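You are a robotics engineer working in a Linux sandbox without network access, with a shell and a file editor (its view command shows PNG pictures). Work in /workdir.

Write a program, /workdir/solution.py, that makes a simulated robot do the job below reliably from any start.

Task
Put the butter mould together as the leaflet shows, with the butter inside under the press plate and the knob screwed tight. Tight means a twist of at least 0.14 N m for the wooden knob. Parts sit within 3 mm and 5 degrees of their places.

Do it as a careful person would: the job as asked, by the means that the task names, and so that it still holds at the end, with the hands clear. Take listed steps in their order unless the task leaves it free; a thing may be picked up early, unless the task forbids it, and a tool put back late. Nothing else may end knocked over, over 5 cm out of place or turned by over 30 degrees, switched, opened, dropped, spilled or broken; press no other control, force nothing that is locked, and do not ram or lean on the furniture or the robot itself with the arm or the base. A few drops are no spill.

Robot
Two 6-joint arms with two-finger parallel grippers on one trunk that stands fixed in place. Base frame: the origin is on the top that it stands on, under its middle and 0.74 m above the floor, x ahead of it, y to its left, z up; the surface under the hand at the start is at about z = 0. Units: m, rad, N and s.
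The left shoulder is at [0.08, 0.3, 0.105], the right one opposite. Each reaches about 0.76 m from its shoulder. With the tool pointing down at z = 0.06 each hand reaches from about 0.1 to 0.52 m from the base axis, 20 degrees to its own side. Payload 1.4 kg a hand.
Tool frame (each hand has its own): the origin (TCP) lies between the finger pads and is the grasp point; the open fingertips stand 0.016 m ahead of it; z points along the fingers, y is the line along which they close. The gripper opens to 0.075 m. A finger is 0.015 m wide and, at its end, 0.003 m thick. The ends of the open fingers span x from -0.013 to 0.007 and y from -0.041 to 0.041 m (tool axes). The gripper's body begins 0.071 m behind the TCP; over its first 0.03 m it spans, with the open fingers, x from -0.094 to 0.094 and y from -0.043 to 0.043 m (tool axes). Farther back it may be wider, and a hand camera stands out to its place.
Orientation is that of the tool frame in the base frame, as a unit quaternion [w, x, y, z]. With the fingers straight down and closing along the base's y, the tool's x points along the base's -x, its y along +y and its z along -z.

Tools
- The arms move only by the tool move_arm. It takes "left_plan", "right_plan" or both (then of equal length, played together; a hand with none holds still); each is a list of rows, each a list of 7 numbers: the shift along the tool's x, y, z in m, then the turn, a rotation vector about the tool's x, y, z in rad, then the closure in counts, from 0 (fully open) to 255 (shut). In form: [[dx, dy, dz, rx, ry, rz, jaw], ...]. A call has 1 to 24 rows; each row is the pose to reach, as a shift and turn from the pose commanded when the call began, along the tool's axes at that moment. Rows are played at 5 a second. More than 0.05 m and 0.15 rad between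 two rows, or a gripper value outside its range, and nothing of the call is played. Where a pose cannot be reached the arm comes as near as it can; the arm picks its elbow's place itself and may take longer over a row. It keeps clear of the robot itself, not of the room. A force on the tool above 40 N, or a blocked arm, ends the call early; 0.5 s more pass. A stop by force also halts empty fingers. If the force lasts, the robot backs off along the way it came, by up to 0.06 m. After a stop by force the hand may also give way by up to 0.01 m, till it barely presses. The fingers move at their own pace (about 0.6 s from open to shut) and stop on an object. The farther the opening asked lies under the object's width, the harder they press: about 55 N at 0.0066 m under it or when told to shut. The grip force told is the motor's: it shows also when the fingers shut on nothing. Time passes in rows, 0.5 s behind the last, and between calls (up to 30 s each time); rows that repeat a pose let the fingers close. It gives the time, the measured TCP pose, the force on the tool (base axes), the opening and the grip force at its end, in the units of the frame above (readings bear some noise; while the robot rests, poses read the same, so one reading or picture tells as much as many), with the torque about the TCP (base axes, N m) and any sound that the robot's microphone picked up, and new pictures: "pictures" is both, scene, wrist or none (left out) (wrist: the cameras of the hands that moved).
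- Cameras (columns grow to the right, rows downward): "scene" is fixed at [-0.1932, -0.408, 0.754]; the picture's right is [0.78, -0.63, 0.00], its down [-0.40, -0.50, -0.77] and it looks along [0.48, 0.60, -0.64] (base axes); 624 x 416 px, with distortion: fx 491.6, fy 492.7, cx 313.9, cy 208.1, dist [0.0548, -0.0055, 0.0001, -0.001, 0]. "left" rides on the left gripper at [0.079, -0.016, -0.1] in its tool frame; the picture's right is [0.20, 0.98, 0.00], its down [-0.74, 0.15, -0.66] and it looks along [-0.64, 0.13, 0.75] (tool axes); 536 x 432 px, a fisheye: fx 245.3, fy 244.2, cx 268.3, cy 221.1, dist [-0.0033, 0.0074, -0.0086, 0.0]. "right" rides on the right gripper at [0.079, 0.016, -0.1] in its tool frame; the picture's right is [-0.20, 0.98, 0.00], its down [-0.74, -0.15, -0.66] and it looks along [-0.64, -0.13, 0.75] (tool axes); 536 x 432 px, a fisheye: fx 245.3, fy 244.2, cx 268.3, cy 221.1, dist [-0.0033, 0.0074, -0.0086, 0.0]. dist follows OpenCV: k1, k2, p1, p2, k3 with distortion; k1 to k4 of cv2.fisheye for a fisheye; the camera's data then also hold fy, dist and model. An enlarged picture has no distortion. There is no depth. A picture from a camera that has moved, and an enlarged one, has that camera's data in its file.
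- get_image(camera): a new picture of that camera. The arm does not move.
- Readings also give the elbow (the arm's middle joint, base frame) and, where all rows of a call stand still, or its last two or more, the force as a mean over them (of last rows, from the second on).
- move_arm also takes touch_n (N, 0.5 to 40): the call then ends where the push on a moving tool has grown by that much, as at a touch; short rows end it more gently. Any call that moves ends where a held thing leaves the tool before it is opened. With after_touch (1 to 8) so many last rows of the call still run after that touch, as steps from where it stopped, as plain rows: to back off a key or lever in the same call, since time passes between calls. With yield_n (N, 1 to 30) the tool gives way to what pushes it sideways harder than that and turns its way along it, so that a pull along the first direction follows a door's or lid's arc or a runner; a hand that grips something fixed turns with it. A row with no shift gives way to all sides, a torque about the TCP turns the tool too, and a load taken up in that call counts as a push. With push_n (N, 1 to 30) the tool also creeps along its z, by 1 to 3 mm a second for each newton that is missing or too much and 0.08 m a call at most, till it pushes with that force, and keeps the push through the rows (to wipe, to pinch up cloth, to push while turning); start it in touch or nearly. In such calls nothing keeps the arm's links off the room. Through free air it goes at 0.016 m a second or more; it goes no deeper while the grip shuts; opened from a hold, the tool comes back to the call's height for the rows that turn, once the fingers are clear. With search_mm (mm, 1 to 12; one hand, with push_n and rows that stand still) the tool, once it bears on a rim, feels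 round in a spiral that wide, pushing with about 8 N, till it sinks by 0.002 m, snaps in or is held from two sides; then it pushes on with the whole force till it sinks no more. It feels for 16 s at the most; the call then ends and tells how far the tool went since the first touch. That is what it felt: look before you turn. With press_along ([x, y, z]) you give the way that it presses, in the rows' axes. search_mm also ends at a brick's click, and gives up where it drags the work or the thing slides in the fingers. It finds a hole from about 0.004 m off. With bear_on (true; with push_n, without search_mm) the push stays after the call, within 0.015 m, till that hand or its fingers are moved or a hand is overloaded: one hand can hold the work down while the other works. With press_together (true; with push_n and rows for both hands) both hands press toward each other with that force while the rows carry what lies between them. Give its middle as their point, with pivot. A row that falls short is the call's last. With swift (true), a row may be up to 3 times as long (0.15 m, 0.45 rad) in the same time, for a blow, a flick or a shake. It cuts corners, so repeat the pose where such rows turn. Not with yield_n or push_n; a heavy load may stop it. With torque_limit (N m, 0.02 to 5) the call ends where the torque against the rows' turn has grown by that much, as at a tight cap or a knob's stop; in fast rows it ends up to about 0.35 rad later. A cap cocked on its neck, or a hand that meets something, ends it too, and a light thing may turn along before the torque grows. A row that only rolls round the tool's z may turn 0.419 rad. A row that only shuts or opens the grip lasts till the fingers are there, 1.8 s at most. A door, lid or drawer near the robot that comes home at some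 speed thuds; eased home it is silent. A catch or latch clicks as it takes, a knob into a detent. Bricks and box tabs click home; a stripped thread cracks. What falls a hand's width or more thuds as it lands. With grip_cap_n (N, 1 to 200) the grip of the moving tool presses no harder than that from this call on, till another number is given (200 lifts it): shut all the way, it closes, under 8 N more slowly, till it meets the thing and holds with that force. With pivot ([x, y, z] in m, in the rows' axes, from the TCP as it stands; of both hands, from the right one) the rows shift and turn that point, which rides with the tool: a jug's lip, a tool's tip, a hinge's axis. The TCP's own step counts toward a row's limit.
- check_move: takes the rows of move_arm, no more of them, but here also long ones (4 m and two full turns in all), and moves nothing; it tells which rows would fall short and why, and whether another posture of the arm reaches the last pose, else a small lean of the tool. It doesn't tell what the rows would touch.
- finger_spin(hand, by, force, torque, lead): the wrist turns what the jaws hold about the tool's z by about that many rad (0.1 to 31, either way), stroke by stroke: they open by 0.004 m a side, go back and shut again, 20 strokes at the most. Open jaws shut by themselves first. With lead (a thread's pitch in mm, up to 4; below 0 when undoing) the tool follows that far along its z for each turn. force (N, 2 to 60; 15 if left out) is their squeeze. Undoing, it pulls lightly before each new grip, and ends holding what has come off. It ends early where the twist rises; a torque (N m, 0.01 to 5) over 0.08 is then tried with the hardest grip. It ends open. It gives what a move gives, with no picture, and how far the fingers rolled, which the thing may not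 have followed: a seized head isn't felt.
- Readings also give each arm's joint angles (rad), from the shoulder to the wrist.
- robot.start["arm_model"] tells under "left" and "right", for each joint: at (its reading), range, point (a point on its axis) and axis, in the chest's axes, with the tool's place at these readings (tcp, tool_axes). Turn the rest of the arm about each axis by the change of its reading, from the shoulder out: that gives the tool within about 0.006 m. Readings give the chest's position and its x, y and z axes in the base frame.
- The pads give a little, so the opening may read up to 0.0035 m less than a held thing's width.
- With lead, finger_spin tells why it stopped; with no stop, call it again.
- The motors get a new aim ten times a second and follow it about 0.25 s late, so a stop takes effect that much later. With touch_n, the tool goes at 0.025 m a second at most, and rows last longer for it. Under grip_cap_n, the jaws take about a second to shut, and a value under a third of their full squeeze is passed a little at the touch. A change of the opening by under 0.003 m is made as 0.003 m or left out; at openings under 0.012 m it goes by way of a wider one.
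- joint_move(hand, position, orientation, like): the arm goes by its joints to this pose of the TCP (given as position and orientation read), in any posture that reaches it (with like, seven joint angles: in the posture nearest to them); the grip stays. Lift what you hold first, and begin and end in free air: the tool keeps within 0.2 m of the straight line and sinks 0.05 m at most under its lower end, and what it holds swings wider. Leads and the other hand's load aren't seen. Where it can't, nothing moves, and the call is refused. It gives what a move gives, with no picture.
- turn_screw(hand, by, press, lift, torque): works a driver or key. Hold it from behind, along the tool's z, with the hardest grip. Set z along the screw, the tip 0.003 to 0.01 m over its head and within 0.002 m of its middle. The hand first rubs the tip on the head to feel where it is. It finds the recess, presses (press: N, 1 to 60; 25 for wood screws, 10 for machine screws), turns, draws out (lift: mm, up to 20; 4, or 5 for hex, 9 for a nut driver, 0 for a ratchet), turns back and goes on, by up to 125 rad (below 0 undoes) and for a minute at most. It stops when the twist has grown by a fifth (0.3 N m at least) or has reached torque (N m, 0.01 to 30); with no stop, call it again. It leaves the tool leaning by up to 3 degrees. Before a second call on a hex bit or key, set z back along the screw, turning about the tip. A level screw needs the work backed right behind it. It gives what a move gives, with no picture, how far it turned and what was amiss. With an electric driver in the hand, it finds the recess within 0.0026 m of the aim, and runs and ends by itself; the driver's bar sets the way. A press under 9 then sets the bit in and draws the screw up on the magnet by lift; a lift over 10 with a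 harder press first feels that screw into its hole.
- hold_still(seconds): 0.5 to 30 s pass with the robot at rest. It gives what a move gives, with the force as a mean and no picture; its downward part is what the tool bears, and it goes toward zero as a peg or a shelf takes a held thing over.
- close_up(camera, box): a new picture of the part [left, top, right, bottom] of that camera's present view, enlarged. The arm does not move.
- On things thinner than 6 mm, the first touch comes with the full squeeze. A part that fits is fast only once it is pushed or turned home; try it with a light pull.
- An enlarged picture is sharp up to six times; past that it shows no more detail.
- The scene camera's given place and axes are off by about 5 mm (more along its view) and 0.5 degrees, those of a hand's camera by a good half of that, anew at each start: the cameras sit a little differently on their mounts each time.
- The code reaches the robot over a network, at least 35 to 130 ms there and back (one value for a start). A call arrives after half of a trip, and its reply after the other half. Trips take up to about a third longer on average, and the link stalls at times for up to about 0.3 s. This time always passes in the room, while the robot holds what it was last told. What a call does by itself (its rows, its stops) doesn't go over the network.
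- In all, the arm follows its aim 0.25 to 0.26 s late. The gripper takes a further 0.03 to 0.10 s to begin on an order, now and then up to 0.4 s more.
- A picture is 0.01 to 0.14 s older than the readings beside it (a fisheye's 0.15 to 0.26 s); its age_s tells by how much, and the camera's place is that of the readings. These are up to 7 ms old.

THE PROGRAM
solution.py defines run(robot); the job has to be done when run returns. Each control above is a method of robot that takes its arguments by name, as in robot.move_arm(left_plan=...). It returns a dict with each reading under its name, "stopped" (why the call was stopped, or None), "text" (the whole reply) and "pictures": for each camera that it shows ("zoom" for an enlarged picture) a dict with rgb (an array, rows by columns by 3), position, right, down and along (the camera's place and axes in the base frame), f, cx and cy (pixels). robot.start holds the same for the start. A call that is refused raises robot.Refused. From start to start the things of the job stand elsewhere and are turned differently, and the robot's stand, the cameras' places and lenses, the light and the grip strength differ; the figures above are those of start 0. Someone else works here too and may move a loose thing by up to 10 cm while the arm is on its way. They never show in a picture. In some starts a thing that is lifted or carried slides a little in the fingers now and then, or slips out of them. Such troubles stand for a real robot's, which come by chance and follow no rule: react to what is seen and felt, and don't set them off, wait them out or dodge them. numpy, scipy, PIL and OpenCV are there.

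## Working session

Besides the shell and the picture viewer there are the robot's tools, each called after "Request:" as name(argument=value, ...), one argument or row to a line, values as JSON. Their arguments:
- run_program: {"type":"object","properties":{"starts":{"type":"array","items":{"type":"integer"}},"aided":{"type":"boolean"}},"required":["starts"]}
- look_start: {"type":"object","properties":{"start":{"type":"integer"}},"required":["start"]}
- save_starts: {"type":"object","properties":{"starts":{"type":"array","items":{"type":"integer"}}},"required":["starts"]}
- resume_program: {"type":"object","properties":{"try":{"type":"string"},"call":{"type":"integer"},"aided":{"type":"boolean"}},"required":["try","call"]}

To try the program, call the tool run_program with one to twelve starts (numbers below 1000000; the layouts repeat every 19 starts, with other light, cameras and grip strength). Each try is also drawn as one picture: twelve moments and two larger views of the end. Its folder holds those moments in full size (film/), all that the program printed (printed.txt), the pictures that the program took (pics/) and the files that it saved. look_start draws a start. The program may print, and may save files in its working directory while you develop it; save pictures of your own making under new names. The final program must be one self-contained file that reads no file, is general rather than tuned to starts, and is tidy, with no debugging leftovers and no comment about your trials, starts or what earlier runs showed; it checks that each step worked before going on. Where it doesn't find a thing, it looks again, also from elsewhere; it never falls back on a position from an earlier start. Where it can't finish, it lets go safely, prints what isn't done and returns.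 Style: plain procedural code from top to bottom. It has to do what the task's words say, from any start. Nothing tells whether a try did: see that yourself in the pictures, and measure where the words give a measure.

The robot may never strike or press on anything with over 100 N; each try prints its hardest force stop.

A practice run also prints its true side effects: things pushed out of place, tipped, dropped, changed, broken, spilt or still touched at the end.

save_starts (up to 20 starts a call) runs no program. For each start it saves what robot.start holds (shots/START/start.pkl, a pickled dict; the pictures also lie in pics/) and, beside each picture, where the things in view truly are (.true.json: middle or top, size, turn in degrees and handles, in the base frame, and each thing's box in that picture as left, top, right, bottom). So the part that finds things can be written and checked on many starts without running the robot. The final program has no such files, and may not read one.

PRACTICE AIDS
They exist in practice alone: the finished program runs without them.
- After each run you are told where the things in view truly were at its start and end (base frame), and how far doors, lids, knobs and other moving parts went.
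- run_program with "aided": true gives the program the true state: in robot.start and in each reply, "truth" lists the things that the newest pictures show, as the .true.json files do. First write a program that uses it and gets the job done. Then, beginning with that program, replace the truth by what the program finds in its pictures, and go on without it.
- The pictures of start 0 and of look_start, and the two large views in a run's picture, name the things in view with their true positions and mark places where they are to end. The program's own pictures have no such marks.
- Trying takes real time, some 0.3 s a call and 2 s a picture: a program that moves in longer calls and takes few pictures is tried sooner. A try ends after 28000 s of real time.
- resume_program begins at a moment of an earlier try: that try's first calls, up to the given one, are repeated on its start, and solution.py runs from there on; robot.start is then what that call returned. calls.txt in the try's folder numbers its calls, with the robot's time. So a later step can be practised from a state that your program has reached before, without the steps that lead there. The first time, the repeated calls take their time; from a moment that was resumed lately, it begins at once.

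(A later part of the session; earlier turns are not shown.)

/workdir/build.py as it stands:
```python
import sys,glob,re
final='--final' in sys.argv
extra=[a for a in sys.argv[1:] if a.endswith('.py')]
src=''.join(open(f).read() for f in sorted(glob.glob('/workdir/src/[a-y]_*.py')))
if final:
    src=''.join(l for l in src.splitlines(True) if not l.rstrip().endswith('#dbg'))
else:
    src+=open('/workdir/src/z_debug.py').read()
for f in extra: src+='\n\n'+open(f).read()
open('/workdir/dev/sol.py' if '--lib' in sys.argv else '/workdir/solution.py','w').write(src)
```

```bash
cd /workdir; grep -E "SEEK|pick|Trouble|TRIAL|INSPECT|SET DOWN|width" runs/095_start15/full.txt | cut -c1-170; python3 build.py --final; cmp solution.py final_v3.py && echo same; cp -r src src_ctx14
```

```text
SEEK side 3 0.49 (0.62) [369.5 561.9  30.4] [ 0.  -0.9  0.4] ('err', array([1.4, 0.8, 1.8]), 'tilt', 67, 'vs 67')
SEEK side 3 0.60 (0.68) [369.7 562.4  29.4] [ 0.  -0.9  0.4] ('err', array([1.8, 1.2, 1.1]), 'tilt', 67, 'vs 67')
Trouble: neither hand can get at the side.
pick side left pitch 0.2 width 0.014 relay
  width 0.0137 59.0
SET DOWN side [165.8  10.3   0. ] ('err', array([-5.2,  3.3,  0. ]), 'tilt', 0, 'vs 0')
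pick side left pitch 0.0 width 0.014 
  width 0.0134 58.9
TRIAL side True 0.4 [-0.5  0.3 -0.2  0.6  0.3  0.3] [('true 0', 1)]
INSPECT side 0.39 300 0.4 [ 0.5 -0.1 -0.6 -0.3 -0.5  0.2] [('true 0', 0)]
SEEK side 3 0.53 (0.56) [366.3 562.4  33.7] [ 0. -1. -0.] ('err', array([0.5, 0.9, 2.5]), 'tilt', 90, 'vs 90')
SEEK side 3 0.63 (0.64) [366.6 562.2  32.8] [ 0. -1.  0.] ('err', array([0.8, 0.7, 2. ]), 'tilt', 90, 'vs 90')
pick side left pitch 0.0 width 0.07 handover
  width 0.0694 59.3
  width 0.0134 59.0
SET DOWN side [200.6 -40.    0. ] ('err', array([-4.4, -2. ,  0. ]), 'tilt', 0, 'vs 0')
pick side left pitch 0.0 width 0.014 
  width 0.0134 58.9
TRIAL side True 0.5 [ 0.7 -0.4 -0.5 -0.6 -0.5  0.1] [('true 0', 0)]
INSPECT side 0.32 340 -0.3 [ 0.  -0.2 -0.6 -0.   0.2 -0.1] [('true 0', 0)]
same
```

Request:
run_program(
  starts=[116,117,118,119,120,121,122,123,124,125,126,127],
)

```text
start 116: the program ran to its end; ended at 804 s after 433 calls; force stops 0; side effects: none; picture: runs/096_start116/film.png
truly, at the start (base frame, m): mould base middle [0.228, 0.051, 0.011], turned -31.0 degrees; mould side middle [0.212, 0.358, 0.045], turned 81.0 degrees; mould end middle [0.47, 0.317, 0.04], turned -92.0 degrees; mould clamp middle [0.202, -0.151, 0.02], turned -173.0 degrees; mould side middle [0.271, 0.348, 0.045], turned 81.0 degrees; mould end middle [0.468, 0.257, 0.04], turned -92.0 degrees; mould clamp middle [0.244, -0.422, 0.02], turned -102.0 degrees; butter block middle [0.393, -0.167, 0.029], turned -95.0 degrees; press plate middle [0.274, -0.301, 0.016], turned -4.0 degrees; wooden knob middle [0.487, -0.272, 0.019], turned 109.0 degrees; end holder middle [0.469, 0.287, 0.012], turned -92.0 degrees; butter dish middle [0.393,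 -0.167, 0.005], turned -95.0 degrees; side holder middle [0.241, 0.353, 0.012], turned -99.0 degrees; scrubbing brush middle [0.66, 0.523, 0.042], turned -96.0 degrees; leaflet middle [0.616, -0.003, 0.133], turned -93.0 degrees
truly, at the end (base frame, m): mould base middle [0.228, 0.051, 0.011], turned -31.0 degrees; mould side middle [0.21, 0.021, 0.047], turned -31.0 degrees; mould end middle [0.171, 0.086, 0.052], turned 149.0 degrees; mould clamp middle [0.302, 0.008, 0.072], turned 149.0 degrees; mould side middle [0.246, 0.081, 0.047], turned 149.0 degrees; mould end middle [0.286, 0.018, 0.052], turned 149.0 degrees; mould clamp middle [0.155, 0.095, 0.072], turned -31.0 degrees; butter block middle [0.229, 0.052, 0.047], turned 150.0 degrees; press plate middle [0.227, 0.052, 0.088], turned 149.0 degrees; wooden knob middle [0.227, 0.052, 0.111], turned -43.0 degrees; side holder middle [0.241, 0.353, 0.012], turned -99.0 degrees; end holder middle [0.469, 0.287, 0.012], turned -92.0 degrees; butter dish middle [0.393, -0.167, 0.005], turned -95.0 degrees
The mould is together and the knob is tight.

start 117: the program ran to its end; ended at 811 s after 407 calls; force stops 0; side effects: none; picture: runs/096_start117/film.png
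truly, at the start (base frame, m): mould base middle [0.348, 0.376, 0.011], turned 175.0 degrees; mould side middle [0.262, 0.634, 0.045], turned 76.0 degrees; mould end middle [0.504, 0.566, 0.04], turned -100.0 degrees; mould clamp middle [0.347, 0.233, 0.02], turned 22.0 degrees; mould side middle [0.32, 0.62, 0.045], turned 76.0 degrees; mould end middle [0.494, 0.507, 0.04], turned -100.0 degrees; mould clamp middle [0.259, 0.198, 0.02], turned -132.0 degrees; butter block middle [0.401, 0.013, 0.029], turned -78.0 degrees; press plate middle [0.178, 0.024, 0.016], turned -8.0 degrees; wooden knob middle [0.512, 0.278, 0.019], turned -9.0 degrees; leaflet middle [0.657, 0.238, 0.133], turned -88.0 degrees; end holder middle [0.499, 0.537, 0.012], turned -100.0 degrees; butter dish middle [0.401, 0.013, 0.005], turned -78.0 degrees; side holder middle [0.291, 0.627, 0.012], turned -104.0 degrees
truly, at the end (base frame, m): mould base middle [0.348, 0.376, 0.011], turned 175.0 degrees; mould side middle [0.352, 0.411, 0.047], turned 175.0 degrees; mould end middle [0.283, 0.382, 0.052], turned -5.0 degrees; mould clamp middle [0.264, 0.384, 0.072], turned 175.0 degrees; mould side middle [0.345, 0.341, 0.047], turned -5.0 degrees; mould end middle [0.415, 0.37, 0.052], turned -5.0 degrees; mould clamp middle [0.434, 0.368, 0.072], turned -5.0 degrees; butter block middle [0.349, 0.376, 0.047], turned -5.0 degrees; press plate middle [0.35, 0.376, 0.088], turned -6.0 degrees; wooden knob middle [0.35, 0.376, 0.111], turned -126.0 degrees; side holder middle [0.291, 0.627, 0.012], turned -104.0 degrees; end holder middle [0.499, 0.537, 0.012], turned -100.0 degrees
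The mould is together and the knob is tight.

start 118: the program ran to its end; ended at 729 s after 407 calls; force stops 0; side effects: none; picture: runs/096_start118/film.png
truly, at the start (base frame, m): mould base middle [0.227, -0.047, 0.011], turned -173.0 degrees; mould side middle [0.184, 0.187, 0.045], turned 78.0 degrees; mould end middle [0.414, 0.203, 0.04], turned -65.0 degrees; mould clamp middle [0.335, -0.283, 0.02], turned -13.0 degrees; mould side middle [0.242, 0.175, 0.045], turned 78.0 degrees; mould end middle [0.439, 0.149, 0.04], turned -65.0 degrees; mould clamp middle [0.477, 0.02, 0.02], turned 27.0 degrees; butter block middle [0.459, -0.212, 0.029], turned -86.0 degrees; press plate middle [0.208, -0.364, 0.016], turned -137.0 degrees; wooden knob middle [0.555, -0.293, 0.019], turned 172.0 degrees; butter dish middle [0.459, -0.212, 0.005], turned -86.0 degrees; end holder middle [0.427, 0.176, 0.012], turned -65.0 degrees; side holder middle [0.213, 0.181, 0.012], turned -102.0 degrees; leaflet middle [0.672, 0.049, 0.133], turned -91.0 degrees; scrubbing brush middle [0.71, 0.473, 0.042], turned -96.0 degrees
truly, at the end (base frame, m): mould base middle [0.226, -0.047, 0.011], turned -173.0 degrees; mould side middle [0.23, -0.082, 0.047], turned 7.0 degrees; mould end middle [0.292, -0.039, 0.052], turned -173.0 degrees; mould clamp middle [0.311, -0.037, 0.072], turned 7.0 degrees; mould side middle [0.222, -0.013, 0.047], turned -173.0 degrees; mould end middle [0.16, -0.056, 0.052], turned -173.0 degrees; mould clamp middle [0.141, -0.058, 0.072], turned 7.0 degrees; butter block middle [0.226, -0.047, 0.047], turned -173.0 degrees; press plate middle [0.226, -0.048, 0.088], turned -174.0 degrees; wooden knob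 middle [0.226, -0.048, 0.111], turned -138.0 degrees; side holder middle [0.213, 0.181, 0.012], turned -102.0 degrees; end holder middle [0.427, 0.176, 0.012], turned -65.0 degrees; butter dish middle [0.459, -0.212, 0.005], turned -86.0 degrees
The mould is together and the knob is tight.

start 119: the program ran to its end; ended at 723 s after 382 calls; force stops 0; side effects: none; picture: runs/096_start119/film.png
truly, at the start (base frame, m): mould base middle [0.277, 0.307, 0.011], turned -157.0 degrees; mould side middle [0.193, 0.583, 0.045], turned 116.0 degrees; mould end middle [0.402, 0.558, 0.04], turned -55.0 degrees; mould clamp middle [0.164, 0.116, 0.02], turned 78.0 degrees; mould side middle [0.247, 0.609, 0.045], turned 116.0 degrees; mould end middle [0.436, 0.509, 0.04], turned -55.0 degrees; mould clamp middle [0.315, 0.109, 0.02], turned 128.0 degrees; butter block middle [0.45, 0.036, 0.029], turned -91.0 degrees; press plate middle [0.139, -0.089, 0.016], turned 15.0 degrees; wooden knob middle [0.324, -0.098, 0.019], turned 43.0 degrees; leaflet middle [0.639, 0.325, 0.133], turned -93.0 degrees; end holder middle [0.419, 0.534, 0.012], turned -55.0 degrees; butter dish middle [0.45, 0.036, 0.005], turned -91.0 degrees; side holder middle [0.22, 0.596, 0.012], turned -64.0 degrees
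truly, at the end (base frame, m): mould base middle [0.276, 0.307, 0.011], turned -157.0 degrees; mould side middle [0.263, 0.34, 0.047], turned -158.0 degrees; mould end middle [0.214, 0.282, 0.052], turned -157.0 degrees; mould clamp middle [0.355, 0.34, 0.072], turned 22.0 degrees; mould side middle [0.289, 0.275, 0.047], turned 22.0 degrees; mould end middle [0.337, 0.333, 0.052], turned -157.0 degrees; mould clamp middle [0.197, 0.275, 0.072], turned 22.0 degrees; press plate middle [0.276, 0.307, 0.088], turned 22.0 degrees; wooden knob middle [0.276, 0.307, 0.111], turned -156.0 degrees; side holder middle [0.22, 0.596, 0.012], turned -64.0 degrees; end holder middle [0.419, 0.534, 0.012], turned -55.0 degrees
The mould is together and the knob is tight.

start 120: the program ran to its end; ended at 827 s after 458 calls; force stops 0; side effects: none; picture: runs/096_start120/film.png
truly, at the start (base frame, m): mould base middle [0.239, 0.212, 0.011], turned 81.0 degrees; mould side middle [0.167, 0.479, 0.045], turned 106.0 degrees; mould end middle [0.447, 0.378, 0.04], turned -115.0 degrees; mould clamp middle [0.336, -0.039, 0.02], turned -163.0 degrees; mould side middle [0.225, 0.495, 0.045], turned 106.0 degrees; mould end middle [0.422, 0.323, 0.04], turned -115.0 degrees; mould clamp middle [0.455, -0.149, 0.02], turned 48.0 degrees; butter block middle [0.482, 0.026, 0.029], turned -88.0 degrees; press plate middle [0.222, -0.027, 0.016], turned -118.0 degrees; wooden knob middle [0.38, 0.121, 0.019], turned 100.0 degrees; end holder middle [0.434, 0.35, 0.012], turned -115.0 degrees; leaflet middle [0.66, 0.227, 0.133], turned -91.0 degrees; side holder middle [0.196, 0.487, 0.012], turned -74.0 degrees; butter dish middle [0.482, 0.026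, 0.005], turned -88.0 degrees
truly, at the end (base frame, m): mould base middle [0.239, 0.212, 0.011], turned 81.0 degrees; mould side middle [0.204, 0.217, 0.047], turned -99.0 degrees; mould end middle [0.228, 0.145, 0.052], turned -99.0 degrees; mould clamp middle [0.225, 0.127, 0.072], turned -99.0 degrees; mould side middle [0.273, 0.206, 0.047], turned 81.0 degrees; mould end middle [0.249, 0.277, 0.052], turned -99.0 degrees; mould clamp middle [0.252, 0.296, 0.072], turned -99.0 degrees; butter block middle [0.239, 0.21, 0.047], turned -99.0 degrees; press plate middle [0.239, 0.21, 0.088], turned -99.0 degrees; wooden knob middle [0.239, 0.21, 0.111], turned 100.0 degrees; side holder middle [0.196, 0.487, 0.012], turned -74.0 degrees; end holder middle [0.434, 0.35, 0.012], turned -115.0 degrees
The mould is together and the knob is tight.

start 121: the program ran to its end; ended at 832 s after 442 calls; force stops 0; side effects: none; picture: runs/096_start121/film.png
truly, at the start (base frame, m): mould base middle [0.356, 0.331, 0.011], turned 3.0 degrees; mould side middle [0.227, 0.528, 0.045], turned 117.0 degrees; mould end middle [0.449, 0.529, 0.04], turned -58.0 degrees; mould clamp middle [0.337, -0.133, 0.02], turned -51.0 degrees; mould side middle [0.281, 0.556, 0.045], turned 117.0 degrees; mould end middle [0.48, 0.478, 0.04], turned -58.0 degrees; mould clamp middle [0.327, 0.171, 0.02], turned -86.0 degrees; butter block middle [0.472, 0.057, 0.029], turned -85.0 degrees; press plate middle [0.327, -0.014, 0.016], turned -16.0 degrees; wooden knob middle [0.342, 0.063, 0.019], turned -174.0 degrees; side holder middle [0.254, 0.542, 0.012], turned -63.0 degrees; end holder middle [0.465, 0.503, 0.012], turned -58.0 degrees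; butter dish middle [0.472, 0.057, 0.005], turned -85.0 degrees
truly, at the end (base frame, m): mould base middle [0.356, 0.331, 0.011], turned 3.0 degrees; mould side middle [0.358, 0.296, 0.047], turned 3.0 degrees; mould end middle [0.422, 0.333, 0.052], turned 3.0 degrees; mould clamp middle [0.271, 0.327, 0.072], turned -177.0 degrees; mould side middle [0.354, 0.365, 0.047], turned -177.0 degrees; mould end middle [0.289, 0.327, 0.052], turned 3.0 degrees; mould clamp middle [0.441, 0.334, 0.072], turned 3.0 degrees; press plate middle [0.355, 0.33, 0.088], turned 2.0 degrees; wooden knob middle [0.355, 0.33, 0.111], turned -146.0 degrees; side holder middle [0.254, 0.542, 0.012], turned -63.0 degrees; end holder middle [0.465, 0.503, 0.012], turned -58.0 degrees
The mould is together and the knob is tight.

start 122: the program ran to its end; ended at 751 s after 395 calls; force stops 0; side effects: none; picture: runs/096_start122/film.png
truly, at the start (base frame, m): mould base middle [0.287, 0.02, 0.011], turned -179.0 degrees; mould side middle [0.205, 0.26, 0.045], turned 84.0 degrees; mould end middle [0.468, 0.196, 0.04], turned -79.0 degrees; mould clamp middle [0.326, -0.144, 0.02], turned 9.0 degrees; mould side middle [0.265, 0.253, 0.045], turned 84.0 degrees; mould end middle [0.48, 0.137, 0.04], turned -79.0 degrees; mould clamp middle [0.2, -0.349, 0.02], turned 141.0 degrees; butter block middle [0.469, -0.229, 0.029], turned -85.0 degrees; press plate middle [0.445, -0.411, 0.016], turned -34.0 degrees; wooden knob middle [0.272, -0.218, 0.019], turned 131.0 degrees; butter dish middle [0.469, -0.229, 0.005], turned -85.0 degrees; end holder middle [0.474, 0.167, 0.012], turned -79.0 degrees; side holder middle [0.235, 0.257, 0.012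], turned -96.0 degrees; leaflet middle [0.65, -0.05, 0.133], turned -92.0 degrees; scrubbing brush middle [0.71, 0.473, 0.042], turned -96.0 degrees
truly, at the end (base frame, m): mould base middle [0.287, 0.02, 0.011], turned -179.0 degrees; mould side middle [0.287, -0.015, 0.047], turned 1.0 degrees; mould end middle [0.354, 0.021, 0.052], turned -179.0 degrees; mould clamp middle [0.201, 0.018, 0.072], turned 1.0 degrees; mould side middle [0.286, 0.055, 0.047], turned -179.0 degrees; mould end middle [0.22, 0.018, 0.052], turned -179.0 degrees; mould clamp middle [0.372, 0.021, 0.072], turned -179.0 degrees; press plate middle [0.286, 0.019, 0.088], turned 0.0 degrees; wooden knob middle [0.286, 0.019, 0.111], turned 178.0 degrees; side holder middle [0.235, 0.257, 0.012], turned -96.0 degrees; butter dish middle [0.469, -0.229, 0.005], turned -85.0 degrees; end holder middle [0.474, 0.168, 0.012], turned -79.0 degrees
The mould is together and the knob is tight.

start 123: the program ran to its end; ended at 757 s after 412 calls; force stops 0; side effects: none; picture: runs/096_start123/film.png
truly, at the start (base frame, m): mould base middle [0.324, 0.031, 0.011], turned 82.0 degrees; mould side middle [0.217, 0.332, 0.045], turned 72.0 degrees; mould end middle [0.486, 0.261, 0.04], turned -90.0 degrees; mould clamp middle [0.256, -0.185, 0.02], turned -37.0 degrees; mould side middle [0.274, 0.313, 0.045], turned 72.0 degrees; mould end middle [0.485, 0.201, 0.04], turned -90.0 degrees; mould clamp middle [0.455, -0.034, 0.02], turned -174.0 degrees; butter block middle [0.418, -0.208, 0.029], turned -103.0 degrees; press plate middle [0.298, -0.361, 0.016], turned -12.0 degrees; wooden knob middle [0.413, -0.392, 0.019], turned 143.0 degrees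; butter dish middle [0.418, -0.208, 0.005], turned -103.0 degrees; end holder middle [0.486, 0.231, 0.012], turned -90.0 degrees; side holder middle [0.245, 0.322, 0.012], turned -108.0 degrees; leaflet middle [0.623, -0.07, 0.133], turned -95.0 degrees; scrubbing brush middle [0.71, 0.473, 0.042], turned -96.0 degrees
truly, at the end (base frame, m): mould base middle [0.324, 0.032, 0.011], turned 81.0 degrees; mould side middle [0.359, 0.027, 0.047], turned 81.0 degrees; mould end middle [0.315, -0.033, 0.052], turned -99.0 degrees; mould clamp middle [0.337, 0.116, 0.072], turned -99.0 degrees; mould side middle [0.29, 0.037, 0.047], turned -99.0 degrees; mould end middle [0.335, 0.098, 0.052], turned -99.0 degrees; mould clamp middle [0.311, -0.052, 0.072], turned -99.0 degrees; butter block middle [0.325, 0.03, 0.047], turned -98.0 degrees; press plate middle [0.324, 0.032, 0.088], turned 81.0 degrees; wooden knob middle [0.324, 0.032, 0.111], turned -138.0 degrees; side holder middle [0.245, 0.322, 0.012], turned -108.0 degrees; butter dish middle [0.418, -0.208, 0.005], turned -103.0 degrees; end holder middle [0.486, 0.231, 0.012], turned -91.0 degrees
The mould is together and the knob is tight.

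start 124: the program ran to its end; ended at 860 s after 441 calls; force stops 0; side effects: none; picture: runs/096_start124/film.png
truly, at the start (base frame, m): mould base middle [0.266, 0.067, 0.011], turned 14.0 degrees; mould side middle [0.25, 0.369, 0.045], turned 63.0 degrees; mould end middle [0.484, 0.37, 0.04], turned -86.0 degrees; mould clamp middle [0.149, -0.099, 0.02], turned -109.0 degrees; mould side middle [0.303, 0.342, 0.045], turned 63.0 degrees; mould end middle [0.487, 0.31, 0.04], turned -86.0 degrees; mould clamp middle [0.439, -0.298, 0.02], turned 78.0 degrees; butter block middle [0.384, -0.13, 0.029], turned -88.0 degrees; press plate middle [0.234, -0.313, 0.016], turned -18.0 degrees; wooden knob middle [0.176, -0.198, 0.019], turned -140.0 degrees; end holder middle [0.485, 0.34, 0.012], turned -86.0 degrees; side holder middle [0.277, 0.355, 0.012], turned -117.0 degrees; butter dish middle [0.384, -0.13, 0.005], turned -88.0 degrees; leaflet middle [0.662, 0.102, 0.133], turned -87.0 degrees; scrubbing brush middle [0.71, 0.573, 0.042], turned -96.0 degrees
truly, at the end (base frame, m): mould base middle [0.266, 0.067, 0.011], turned 14.0 degrees; mould side middle [0.258, 0.101, 0.047], turned -166.0 degrees; mould end middle [0.331, 0.082, 0.052], turned -166.0 degrees; mould clamp middle [0.183, 0.047, 0.072], turned -166.0 degrees; mould side middle [0.275, 0.033, 0.047], turned 14.0 degrees; mould end middle [0.202, 0.051, 0.052], turned -166.0 degrees; mould clamp middle [0.35, 0.087, 0.072], turned -166.0 degrees; press plate middle [0.267, 0.066, 0.088], turned 13.0 degrees; wooden knob middle [0.267, 0.066, 0.111], turned -172.0 degrees; side holder middle [0.277, 0.355, 0.012], turned -117.0 degrees; end holder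 middle [0.485, 0.342, 0.012], turned -85.0 degrees; butter dish middle [0.384, -0.13, 0.005], turned -88.0 degrees
Trouble: the end slipped out of the fingers.
The mould is together and the knob is tight.

start 125: the program ran to its end; ended at 766 s after 406 calls; force stops 0; side effects: none; picture: runs/096_start125/film.png
truly, at the start (base frame, m): mould base middle [0.224, 0.227, 0.011], turned -108.0 degrees; mould side middle [0.229, 0.582, 0.045], turned 77.0 degrees; mould end middle [0.423, 0.473, 0.04], turned -52.0 degrees; mould clamp middle [0.424, 0.263, 0.02], turned -87.0 degrees; mould side middle [0.288, 0.568, 0.045], turned 77.0 degrees; mould end middle [0.46, 0.426, 0.04], turned -52.0 degrees; mould clamp middle [0.214, -0.072, 0.02], turned 177.0 degrees; butter block middle [0.418, 0.019, 0.029], turned -93.0 degrees; press plate middle [0.326, -0.144, 0.016], turned 19.0 degrees; wooden knob middle [0.449, -0.15, 0.019], turned -153.0 degrees; end holder middle [0.442, 0.449, 0.012], turned -52.0 degrees; leaflet middle [0.635, 0.223, 0.133], turned -90.0 degrees; butter dish middle [0.418, 0.019, 0.005], turned -93.0 degrees; side holder middle [0.258, 0.575, 0.012], turned -103.0 degrees
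truly, at the end (base frame, m): mould base middle [0.224, 0.227, 0.011], turned -108.0 degrees; mould side middle [0.191, 0.238, 0.047], turned -108.0 degrees; mould end middle [0.245, 0.291, 0.052], turned -108.0 degrees; mould clamp middle [0.197, 0.147, 0.072], turned -108.0 degrees; mould side middle [0.257, 0.216, 0.047], turned 72.0 degrees; mould end middle [0.203, 0.164, 0.052], turned -108.0 degrees; mould clamp middle [0.251, 0.309, 0.072], turned -108.0 degrees; butter block middle [0.223, 0.227, 0.047], turned -108.0 degrees; press plate middle [0.224, 0.228, 0.088], turned 71.0 degrees; wooden knob middle [0.224, 0.228, 0.111], turned -82.0 degrees; side holder middle [0.258, 0.575, 0.012], turned -103.0 degrees; end holder middle [0.442, 0.449, 0.012], turned -52.0 degrees
The mould is together and the knob is tight.

start 126: the program ran to its end; ended at 829 s after 425 calls; force stops 0; side effects: none; picture: runs/096_start126/film.png
truly, at the start (base frame, m): mould base middle [0.302, 0.15, 0.011], turned -17.0 degrees; mould side middle [0.209, 0.387, 0.045], turned 116.0 degrees; mould end middle [0.448, 0.383, 0.04], turned -124.0 degrees; mould clamp middle [0.238, -0.182, 0.02], turned -126.0 degrees; mould side middle [0.263, 0.413, 0.045], turned 116.0 degrees; mould end middle [0.415, 0.334, 0.04], turned -124.0 degrees; mould clamp middle [0.352, -0.345, 0.02], turned 33.0 degrees; butter block middle [0.437, -0.082, 0.029], turned -63.0 degrees; press plate middle [0.472, -0.365, 0.016], turned -133.0 degrees; wooden knob middle [0.296, -0.047, 0.019], turned -130.0 degrees; side holder middle [0.236, 0.4, 0.012], turned -64.0 degrees; butter dish middle [0.437, -0.082, 0.005], turned -63.0 degrees; end holder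 middle [0.431, 0.359, 0.012], turned -124.0 degrees
truly, at the end (base frame, m): mould base middle [0.302, 0.15, 0.011], turned -17.0 degrees; mould side middle [0.292, 0.117, 0.047], turned -17.0 degrees; mould end middle [0.238, 0.17, 0.052], turned 163.0 degrees; mould clamp middle [0.221, 0.176, 0.072], turned -17.0 degrees; mould side middle [0.313, 0.184, 0.047], turned 163.0 degrees; mould end middle [0.366, 0.131, 0.052], turned 163.0 degrees; mould clamp middle [0.384, 0.125, 0.072], turned 163.0 degrees; press plate middle [0.303, 0.15, 0.088], turned -16.0 degrees; wooden knob middle [0.303, 0.15, 0.111], turned 59.0 degrees; side holder middle [0.236, 0.4, 0.012], turned -64.0 degrees; end holder middle [0.432, 0.359, 0.012], turned -124.0 degrees
The mould is together and the knob is tight.

start 127: the program ran to its end; ended at 791 s after 402 calls; force stops 0; side effects: none; picture: runs/096_start127/film.png
truly, at the start (base frame, m): mould base middle [0.197, 0.01, 0.011], turned -96.0 degrees; mould side middle [0.264, 0.329, 0.045], turned 86.0 degrees; mould end middle [0.439, 0.272, 0.04], turned -81.0 degrees; mould clamp middle [0.245, -0.244, 0.02], turned 116.0 degrees; mould side middle [0.324, 0.325, 0.045], turned 86.0 degrees; mould end middle [0.449, 0.213, 0.04], turned -81.0 degrees; mould clamp middle [0.394, 0.006, 0.02], turned 78.0 degrees; butter block middle [0.432, -0.218, 0.029], turned -83.0 degrees; press plate middle [0.369, -0.408, 0.016], turned -125.0 degrees; wooden knob middle [0.523, -0.343, 0.019], turned 69.0 degrees; end holder middle [0.444, 0.243, 0.012], turned -81.0 degrees; butter dish middle [0.432, -0.218, 0.005], turned -83.0 degrees; side holder middle [0.294, 0.327, 0.012],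 turned -94.0 degrees; scrubbing brush middle [0.71, 0.473, 0.042], turned -96.0 degrees; leaflet middle [0.659, 0.009, 0.133], turned -88.0 degrees
truly, at the end (base frame, m): mould base middle [0.197, 0.01, 0.011], turned -96.0 degrees; mould side middle [0.232, 0.006, 0.047], turned 83.0 degrees; mould end middle [0.189, -0.057, 0.052], turned -96.0 degrees; mould clamp middle [0.187, -0.075, 0.072], turned 83.0 degrees; mould side middle [0.162, 0.014, 0.047], turned -97.0 degrees; mould end middle [0.205, 0.076, 0.052], turned -97.0 degrees; mould clamp middle [0.207, 0.095, 0.072], turned 83.0 degrees; press plate middle [0.197, 0.01, 0.088], turned -97.0 degrees; wooden knob middle [0.197, 0.01, 0.111], turned -4.0 degrees; side holder middle [0.294, 0.327, 0.012], turned -94.0 degrees; end holder middle [0.444, 0.243, 0.012], turned -81.0 degrees; butter dish middle [0.432, -0.218, 0.005], turned -83.0 degrees
The mould is together and the knob is tight.
```

View /workdir/runs/096_start124/film.png

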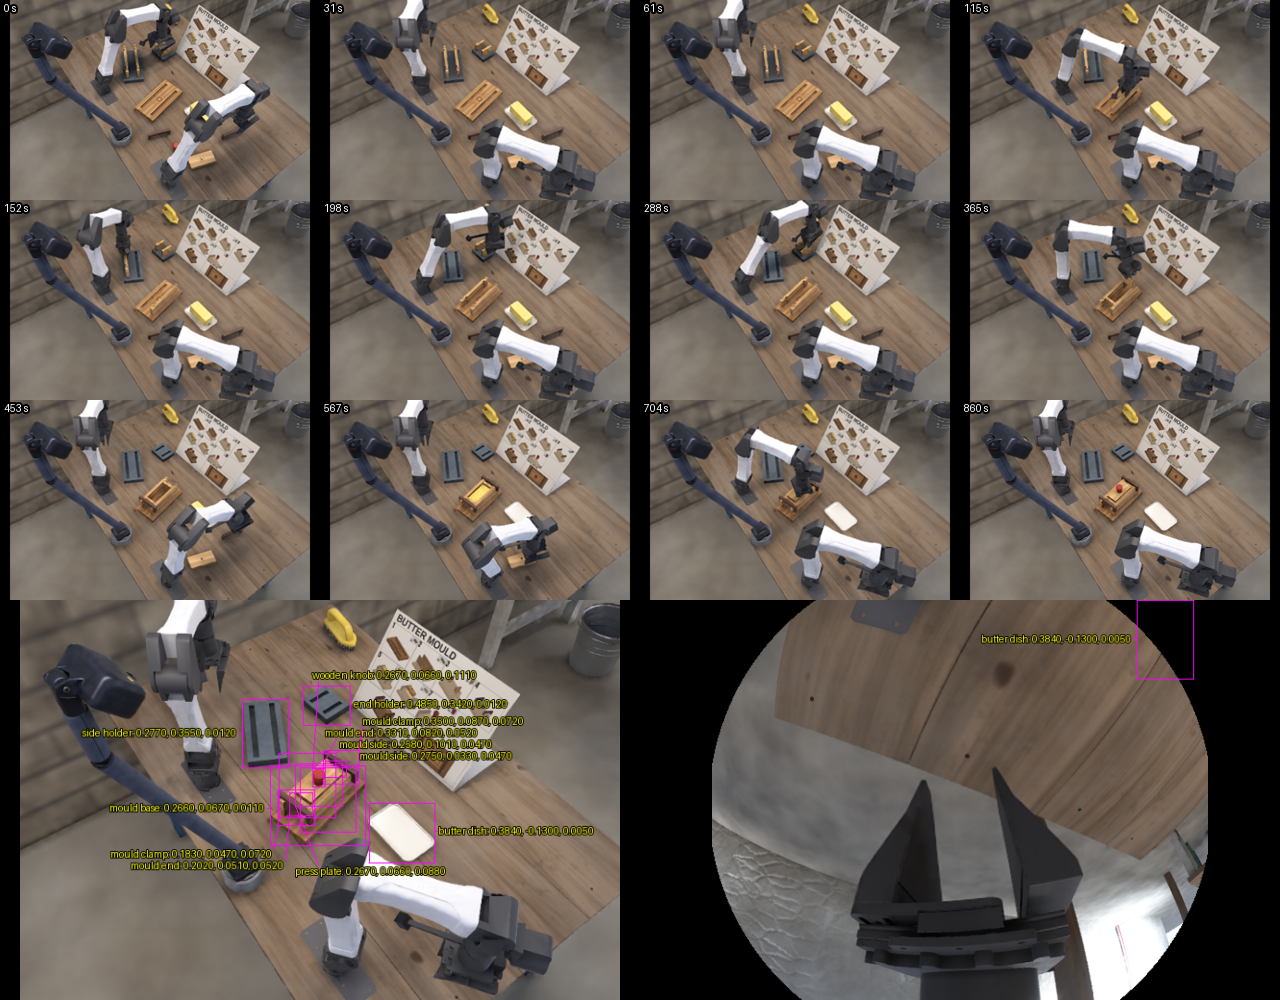

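```bash
cd /workdir; ls runs/096_start124 runs/096_start124/film; ls runs/096_start124/pics | tail -30; ls runs/096_start124/pics | wc -l; cat runs/096_start124/printed.txt; tail -45 runs/096_start124/calls.txt | tr '\n' ';'
```

```text
runs/096_start124:
calls.txt
film
film.png
pics
printed.txt
solution.py

runs/096_start124/film:
00_0s.png
01_31s.png
02_61s.png
03_115s.png
04_152s.png
05_198s.png
06_288s.png
07_365s.png
08_453s.png
09_567s.png
10_704s.png
11_860s.png
386_right.json
386_right.png
387_zoom.json
387_zoom.png
388_zoom.json
388_zoom.png
391_right.json
391_right.png
392_zoom.json
392_zoom.png
393_zoom.json
393_zoom.png
396_right.json
396_right.png
397_zoom.json
397_zoom.png
398_zoom.json
398_zoom.png
403_left.json
403_left.png
404_zoom.json
404_zoom.png
405_zoom.json
405_zoom.png
481_left.json
481_left.png
482_zoom.json
482_zoom.png
483_zoom.json
483_zoom.png
420
Trouble: the end slipped out of the fingers.
The mould is together and the knob is tight.
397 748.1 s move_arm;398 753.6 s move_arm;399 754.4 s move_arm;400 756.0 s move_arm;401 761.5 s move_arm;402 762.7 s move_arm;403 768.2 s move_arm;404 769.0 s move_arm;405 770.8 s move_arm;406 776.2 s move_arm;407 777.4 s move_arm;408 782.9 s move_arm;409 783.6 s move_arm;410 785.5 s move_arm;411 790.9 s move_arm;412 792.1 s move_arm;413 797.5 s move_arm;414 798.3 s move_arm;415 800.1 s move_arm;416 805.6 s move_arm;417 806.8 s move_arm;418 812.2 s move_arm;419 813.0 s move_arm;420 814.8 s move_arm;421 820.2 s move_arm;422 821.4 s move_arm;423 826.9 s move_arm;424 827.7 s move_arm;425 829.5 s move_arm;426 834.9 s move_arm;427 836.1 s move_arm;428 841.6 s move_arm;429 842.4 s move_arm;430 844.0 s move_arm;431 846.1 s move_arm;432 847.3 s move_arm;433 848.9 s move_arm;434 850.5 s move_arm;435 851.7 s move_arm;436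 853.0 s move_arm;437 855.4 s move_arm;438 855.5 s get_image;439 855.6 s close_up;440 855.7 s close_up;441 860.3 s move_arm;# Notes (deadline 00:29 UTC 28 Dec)
```

```bash
cd /workdir; for s in 119 121 122 124 126 127; do python3 - $s <<'E'
import sys
s=sys.argv[1];L=[l.split() for l in open(f'runs/096_start{s}/calls.txt') if l[0].isdigit()]
end=float(L[-1][1]);c=min(L,key=lambda l:abs(float(l[1])-(end-285)));print(s,end,c)
E
done; cat > solution.py <<'E'
def run(robot):
    robot.get_image(camera='scene')
E
```

```text
119 722.5 ['251', '437.3', 's', 'move_arm']
121 832.4 ['314', '546.9', 's', 'move_arm']
122 751.3 ['265', '465.6', 's', 'move_arm']
124 860.3 ['312', '572.6', 's', 'move_arm']
126 828.5 ['299', '541.0', 's', 'move_arm']
127 790.9 ['281', '505.8', 's', 'move_arm']
```

Request:
resume_program(
  try="096_start119",
  call=251,
  aided=true,
)

```text
start 119: the program ran to its end; ended at 437 s after 1 calls; force stops 0; side effects: bm follower is still touched; picture: runs/097_start119/film.png
truly, at the start (base frame, m): mould base middle [0.277, 0.307, 0.011], turned -157.0 degrees; mould side middle [0.193, 0.583, 0.045], turned 116.0 degrees; mould end middle [0.402, 0.558, 0.04], turned -55.0 degrees; mould clamp middle [0.164, 0.116, 0.02], turned 78.0 degrees; mould side middle [0.247, 0.609, 0.045], turned 116.0 degrees; mould end middle [0.436, 0.509, 0.04], turned -55.0 degrees; mould clamp middle [0.315, 0.109, 0.02], turned 128.0 degrees; butter block middle [0.45, 0.036, 0.029], turned -91.0 degrees; press plate middle [0.139, -0.089, 0.016], turned 15.0 degrees; wooden knob middle [0.324, -0.098, 0.019], turned 43.0 degrees; leaflet middle [0.639, 0.325, 0.133], turned -93.0 degrees; end holder middle [0.419, 0.534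, 0.012], turned -55.0 degrees; butter dish middle [0.45, 0.036, 0.005], turned -91.0 degrees; side holder middle [0.22, 0.596, 0.012], turned -64.0 degrees
truly, at the end (base frame, m): mould base middle [0.276, 0.307, 0.011], turned -157.0 degrees; mould side middle [0.263, 0.34, 0.047], turned -157.0 degrees; mould end middle [0.215, 0.282, 0.052], turned -157.0 degrees; mould clamp middle [0.355, 0.341, 0.072], turned 22.0 degrees; mould side middle [0.29, 0.275, 0.047], turned 23.0 degrees; mould end middle [0.337, 0.333, 0.052], turned -157.0 degrees; mould clamp middle [0.198, 0.275, 0.072], turned 23.0 degrees; butter block middle [0.276, 0.307, 0.047], turned 23.0 degrees; press plate middle [0.139, -0.089, 0.016], turned 15.0 degrees; wooden knob middle [0.324, -0.098, 0.019], turned 43.0 degrees; butter dish middle [0.45, 0.036, 0.005], turned -91.0 degrees
```

Request:
resume_program(
  try="096_start121",
  call=314,
  aided=true,
)

```text
start 121: the program ran to its end; ended at 547 s after 1 calls; force stops 0; side effects: bm follower is still touched; picture: runs/098_start121/film.png
truly, at the start (base frame, m): mould base middle [0.356, 0.331, 0.011], turned 3.0 degrees; mould side middle [0.227, 0.528, 0.045], turned 117.0 degrees; mould end middle [0.449, 0.529, 0.04], turned -58.0 degrees; mould clamp middle [0.337, -0.133, 0.02], turned -51.0 degrees; mould side middle [0.281, 0.556, 0.045], turned 117.0 degrees; mould end middle [0.48, 0.478, 0.04], turned -58.0 degrees; mould clamp middle [0.327, 0.171, 0.02], turned -86.0 degrees; butter block middle [0.472, 0.057, 0.029], turned -85.0 degrees; press plate middle [0.327, -0.014, 0.016], turned -16.0 degrees; wooden knob middle [0.342, 0.063, 0.019], turned -174.0 degrees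; side holder middle [0.254, 0.542, 0.012], turned -63.0 degrees; end holder middle [0.465, 0.503, 0.012], turned -58.0 degrees; butter dish middle [0.472, 0.057, 0.005], turned -85.0 degrees
truly, at the end (base frame, m): mould base middle [0.356, 0.331, 0.011], turned 3.0 degrees; mould side middle [0.358, 0.295, 0.047], turned 3.0 degrees; mould end middle [0.422, 0.333, 0.052], turned 3.0 degrees; mould clamp middle [0.271, 0.326, 0.072], turned -177.0 degrees; mould side middle [0.355, 0.365, 0.047], turned -177.0 degrees; mould end middle [0.29, 0.327, 0.052], turned 3.0 degrees; mould clamp middle [0.441, 0.334, 0.072], turned 3.0 degrees; butter block middle [0.356, 0.329, 0.047], turned 3.0 degrees; press plate middle [0.326, -0.014, 0.03], turned -16.0 degrees; wooden knob middle [0.342, 0.063, 0.019], turned -174.0 degrees; butter dish middle [0.472, 0.057, 0.005], turned -85.0 degrees
```

Request:
resume_program(
  try="096_start122",
  call=265,
  aided=true,
)

```text
start 122: the program ran to its end; ended at 466 s after 1 calls; force stops 0; side effects: bm follower is still touched; picture: runs/099_start122/film.png
truly, at the start (base frame, m): mould base middle [0.287, 0.02, 0.011], turned -179.0 degrees; mould side middle [0.205, 0.26, 0.045], turned 84.0 degrees; mould end middle [0.468, 0.196, 0.04], turned -79.0 degrees; mould clamp middle [0.326, -0.144, 0.02], turned 9.0 degrees; mould side middle [0.265, 0.253, 0.045], turned 84.0 degrees; mould end middle [0.48, 0.137, 0.04], turned -79.0 degrees; mould clamp middle [0.2, -0.349, 0.02], turned 141.0 degrees; butter block middle [0.469, -0.229, 0.029], turned -85.0 degrees; press plate middle [0.445, -0.411, 0.016], turned -34.0 degrees; wooden knob middle [0.272, -0.218,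 0.019], turned 131.0 degrees; butter dish middle [0.469, -0.229, 0.005], turned -85.0 degrees; end holder middle [0.474, 0.167, 0.012], turned -79.0 degrees; side holder middle [0.235, 0.257, 0.012], turned -96.0 degrees; leaflet middle [0.65, -0.05, 0.133], turned -92.0 degrees; scrubbing brush middle [0.71, 0.473, 0.042], turned -96.0 degrees
truly, at the end (base frame, m): mould base middle [0.287, 0.019, 0.011], turned -179.0 degrees; mould side middle [0.288, -0.015, 0.047], turned 1.0 degrees; mould end middle [0.353, 0.021, 0.052], turned -179.0 degrees; mould side middle [0.286, 0.054, 0.047], turned -179.0 degrees; mould end middle [0.221, 0.018, 0.052], turned -179.0 degrees; mould clamp middle [0.373, 0.021, 0.072], turned -179.0 degrees; press plate middle [0.445, -0.411, 0.016], turned -34.0 degrees; wooden knob middle [0.272, -0.218, 0.019], turned 131.0 degrees; butter dish middle [0.469, -0.229, 0.005], turned -85.0 degrees; side holder middle [0.235, 0.257, 0.012], turned -96.0 degrees; leaflet middle [0.65, -0.05, 0.133], turned -92.0 degrees; end holder middle [0.474, 0.168, 0.012], turned -79.0 degrees
```

Request:
resume_program(
  try="096_start124",
  call=312,
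  aided=true,
)

```text
start 124: the program ran to its end; ended at 573 s after 1 calls; force stops 0; side effects: bm follower is still touched; picture: runs/100_start124/film.png
truly, at the start (base frame, m): mould base middle [0.266, 0.067, 0.011], turned 14.0 degrees; mould side middle [0.25, 0.369, 0.045], turned 63.0 degrees; mould end middle [0.484, 0.37, 0.04], turned -86.0 degrees; mould clamp middle [0.149, -0.099, 0.02], turned -109.0 degrees; mould side middle [0.303, 0.342, 0.045], turned 63.0 degrees; mould end middle [0.487, 0.31, 0.04], turned -86.0 degrees; mould clamp middle [0.439, -0.298, 0.02], turned 78.0 degrees; butter block middle [0.384, -0.13, 0.029], turned -88.0 degrees; press plate middle [0.234, -0.313, 0.016], turned -18.0 degrees; wooden knob middle [0.176, -0.198, 0.019], turned -140.0 degrees; end holder middle [0.485, 0.34, 0.012], turned -86.0 degrees; side holder middle [0.277, 0.355, 0.012], turned -117.0 degrees; butter dish middle [0.384, -0.13, 0.005], turned -88.0 degrees; leaflet middle [0.662, 0.102, 0.133], turned -87.0 degrees; scrubbing brush middle [0.71, 0.573, 0.042], turned -96.0 degrees
truly, at the end (base frame, m): mould base middle [0.266, 0.067, 0.011], turned 14.0 degrees; mould side middle [0.258, 0.101, 0.047], turned -166.0 degrees; mould end middle [0.331, 0.082, 0.052], turned -166.0 degrees; mould clamp middle [0.183, 0.046, 0.072], turned -166.0 degrees; mould side middle [0.275, 0.033, 0.047], turned 14.0 degrees; mould end middle [0.203, 0.051, 0.052], turned -166.0 degrees; mould clamp middle [0.35, 0.088, 0.072], turned -166.0 degrees; butter block middle [0.267, 0.067, 0.047], turned -166.0 degrees; press plate middle [0.233, -0.314, 0.033], turned -18.0 degrees; wooden knob middle [0.176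, -0.198, 0.019], turned -140.0 degrees; side holder middle [0.277, 0.355, 0.012], turned -117.0 degrees; butter dish middle [0.384, -0.13, 0.005], turned -88.0 degrees; end holder middle [0.485, 0.342, 0.012], turned -85.0 degrees
```

Request:
resume_program(
  try="096_start126",
  call=299,
  aided=true,
)

```text
start 126: the program ran to its end; ended at 541 s after 1 calls; force stops 0; side effects: bm follower is still touched; picture: runs/101_start126/film.png
truly, at the start (base frame, m): mould base middle [0.302, 0.15, 0.011], turned -17.0 degrees; mould side middle [0.209, 0.387, 0.045], turned 116.0 degrees; mould end middle [0.448, 0.383, 0.04], turned -124.0 degrees; mould clamp middle [0.238, -0.182, 0.02], turned -126.0 degrees; mould side middle [0.263, 0.413, 0.045], turned 116.0 degrees; mould end middle [0.415, 0.334, 0.04], turned -124.0 degrees; mould clamp middle [0.352, -0.345, 0.02], turned 33.0 degrees; butter block middle [0.437, -0.082, 0.029], turned -63.0 degrees; press plate middle [0.472, -0.365, 0.016], turned -133.0 degrees; wooden knob middle [0.296, -0.047, 0.019], turned -130.0 degrees; side holder middle [0.236, 0.4, 0.012], turned -64.0 degrees; butter dish middle [0.437, -0.082, 0.005], turned -63.0 degrees; end holder middle [0.431, 0.359, 0.012], turned -124.0 degrees
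truly, at the end (base frame, m): mould base middle [0.302, 0.15, 0.011], turned -17.0 degrees; mould side middle [0.292, 0.117, 0.047], turned -17.0 degrees; mould side middle [0.313, 0.184, 0.047], turned 163.0 degrees; mould end middle [0.366, 0.132, 0.052], turned 163.0 degrees; mould clamp middle [0.384, 0.126, 0.072], turned 163.0 degrees; butter block middle [0.303, 0.15, 0.047], turned -17.0 degrees; wooden knob middle [0.296, -0.047, 0.019], turned -130.0 degrees; butter dish middle [0.437, -0.082, 0.005], turned -63.0 degrees
```

Request:
resume_program(
  try="096_start127",
  call=281,
  aided=true,
)

```text
start 127: the program ran to its end; ended at 506 s after 1 calls; force stops 0; side effects: bm follower is still touched; picture: runs/102_start127/film.png
truly, at the start (base frame, m): mould base middle [0.197, 0.01, 0.011], turned -96.0 degrees; mould side middle [0.264, 0.329, 0.045], turned 86.0 degrees; mould end middle [0.439, 0.272, 0.04], turned -81.0 degrees; mould clamp middle [0.245, -0.244, 0.02], turned 116.0 degrees; mould side middle [0.324, 0.325, 0.045], turned 86.0 degrees; mould end middle [0.449, 0.213, 0.04], turned -81.0 degrees; mould clamp middle [0.394, 0.006, 0.02], turned 78.0 degrees; butter block middle [0.432, -0.218, 0.029], turned -83.0 degrees; press plate middle [0.369, -0.408, 0.016], turned -125.0 degrees; wooden knob middle [0.523, -0.343, 0.019], turned 69.0 degrees; end holder middle [0.444, 0.243, 0.012], turned -81.0 degrees; butter dish middle [0.432, -0.218, 0.005], turned -83.0 degrees; side holder middle [0.294, 0.327, 0.012], turned -94.0 degrees; scrubbing brush middle [0.71, 0.473, 0.042], turned -96.0 degrees; leaflet middle [0.659, 0.009, 0.133], turned -88.0 degrees
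truly, at the end (base frame, m): mould base middle [0.197, 0.01, 0.011], turned -96.0 degrees; mould side middle [0.232, 0.006, 0.047], turned 84.0 degrees; mould end middle [0.189, -0.057, 0.052], turned -96.0 degrees; mould clamp middle [0.188, -0.075, 0.072], turned 84.0 degrees; mould side middle [0.162, 0.013, 0.047], turned -96.0 degrees; mould end middle [0.204, 0.075, 0.052], turned -96.0 degrees; mould clamp middle [0.207, 0.095, 0.072], turned 83.0 degrees; press plate middle [0.197, 0.008, 0.091], turned -97.0 degrees; wooden knob middle [0.523, -0.343, 0.019], turned 69.0 degrees; side holder middle [0.294, 0.327, 0.012], turned -94.0 degrees; butter dish middle [0.432, -0.218, 0.005], turned -83.0 degrees; end holder middle [0.444, 0.243, 0.012], turned -81.0 degrees
```

```bash
cd /workdir; cp final_v3.py solution.py
```

```text
(no output)
```

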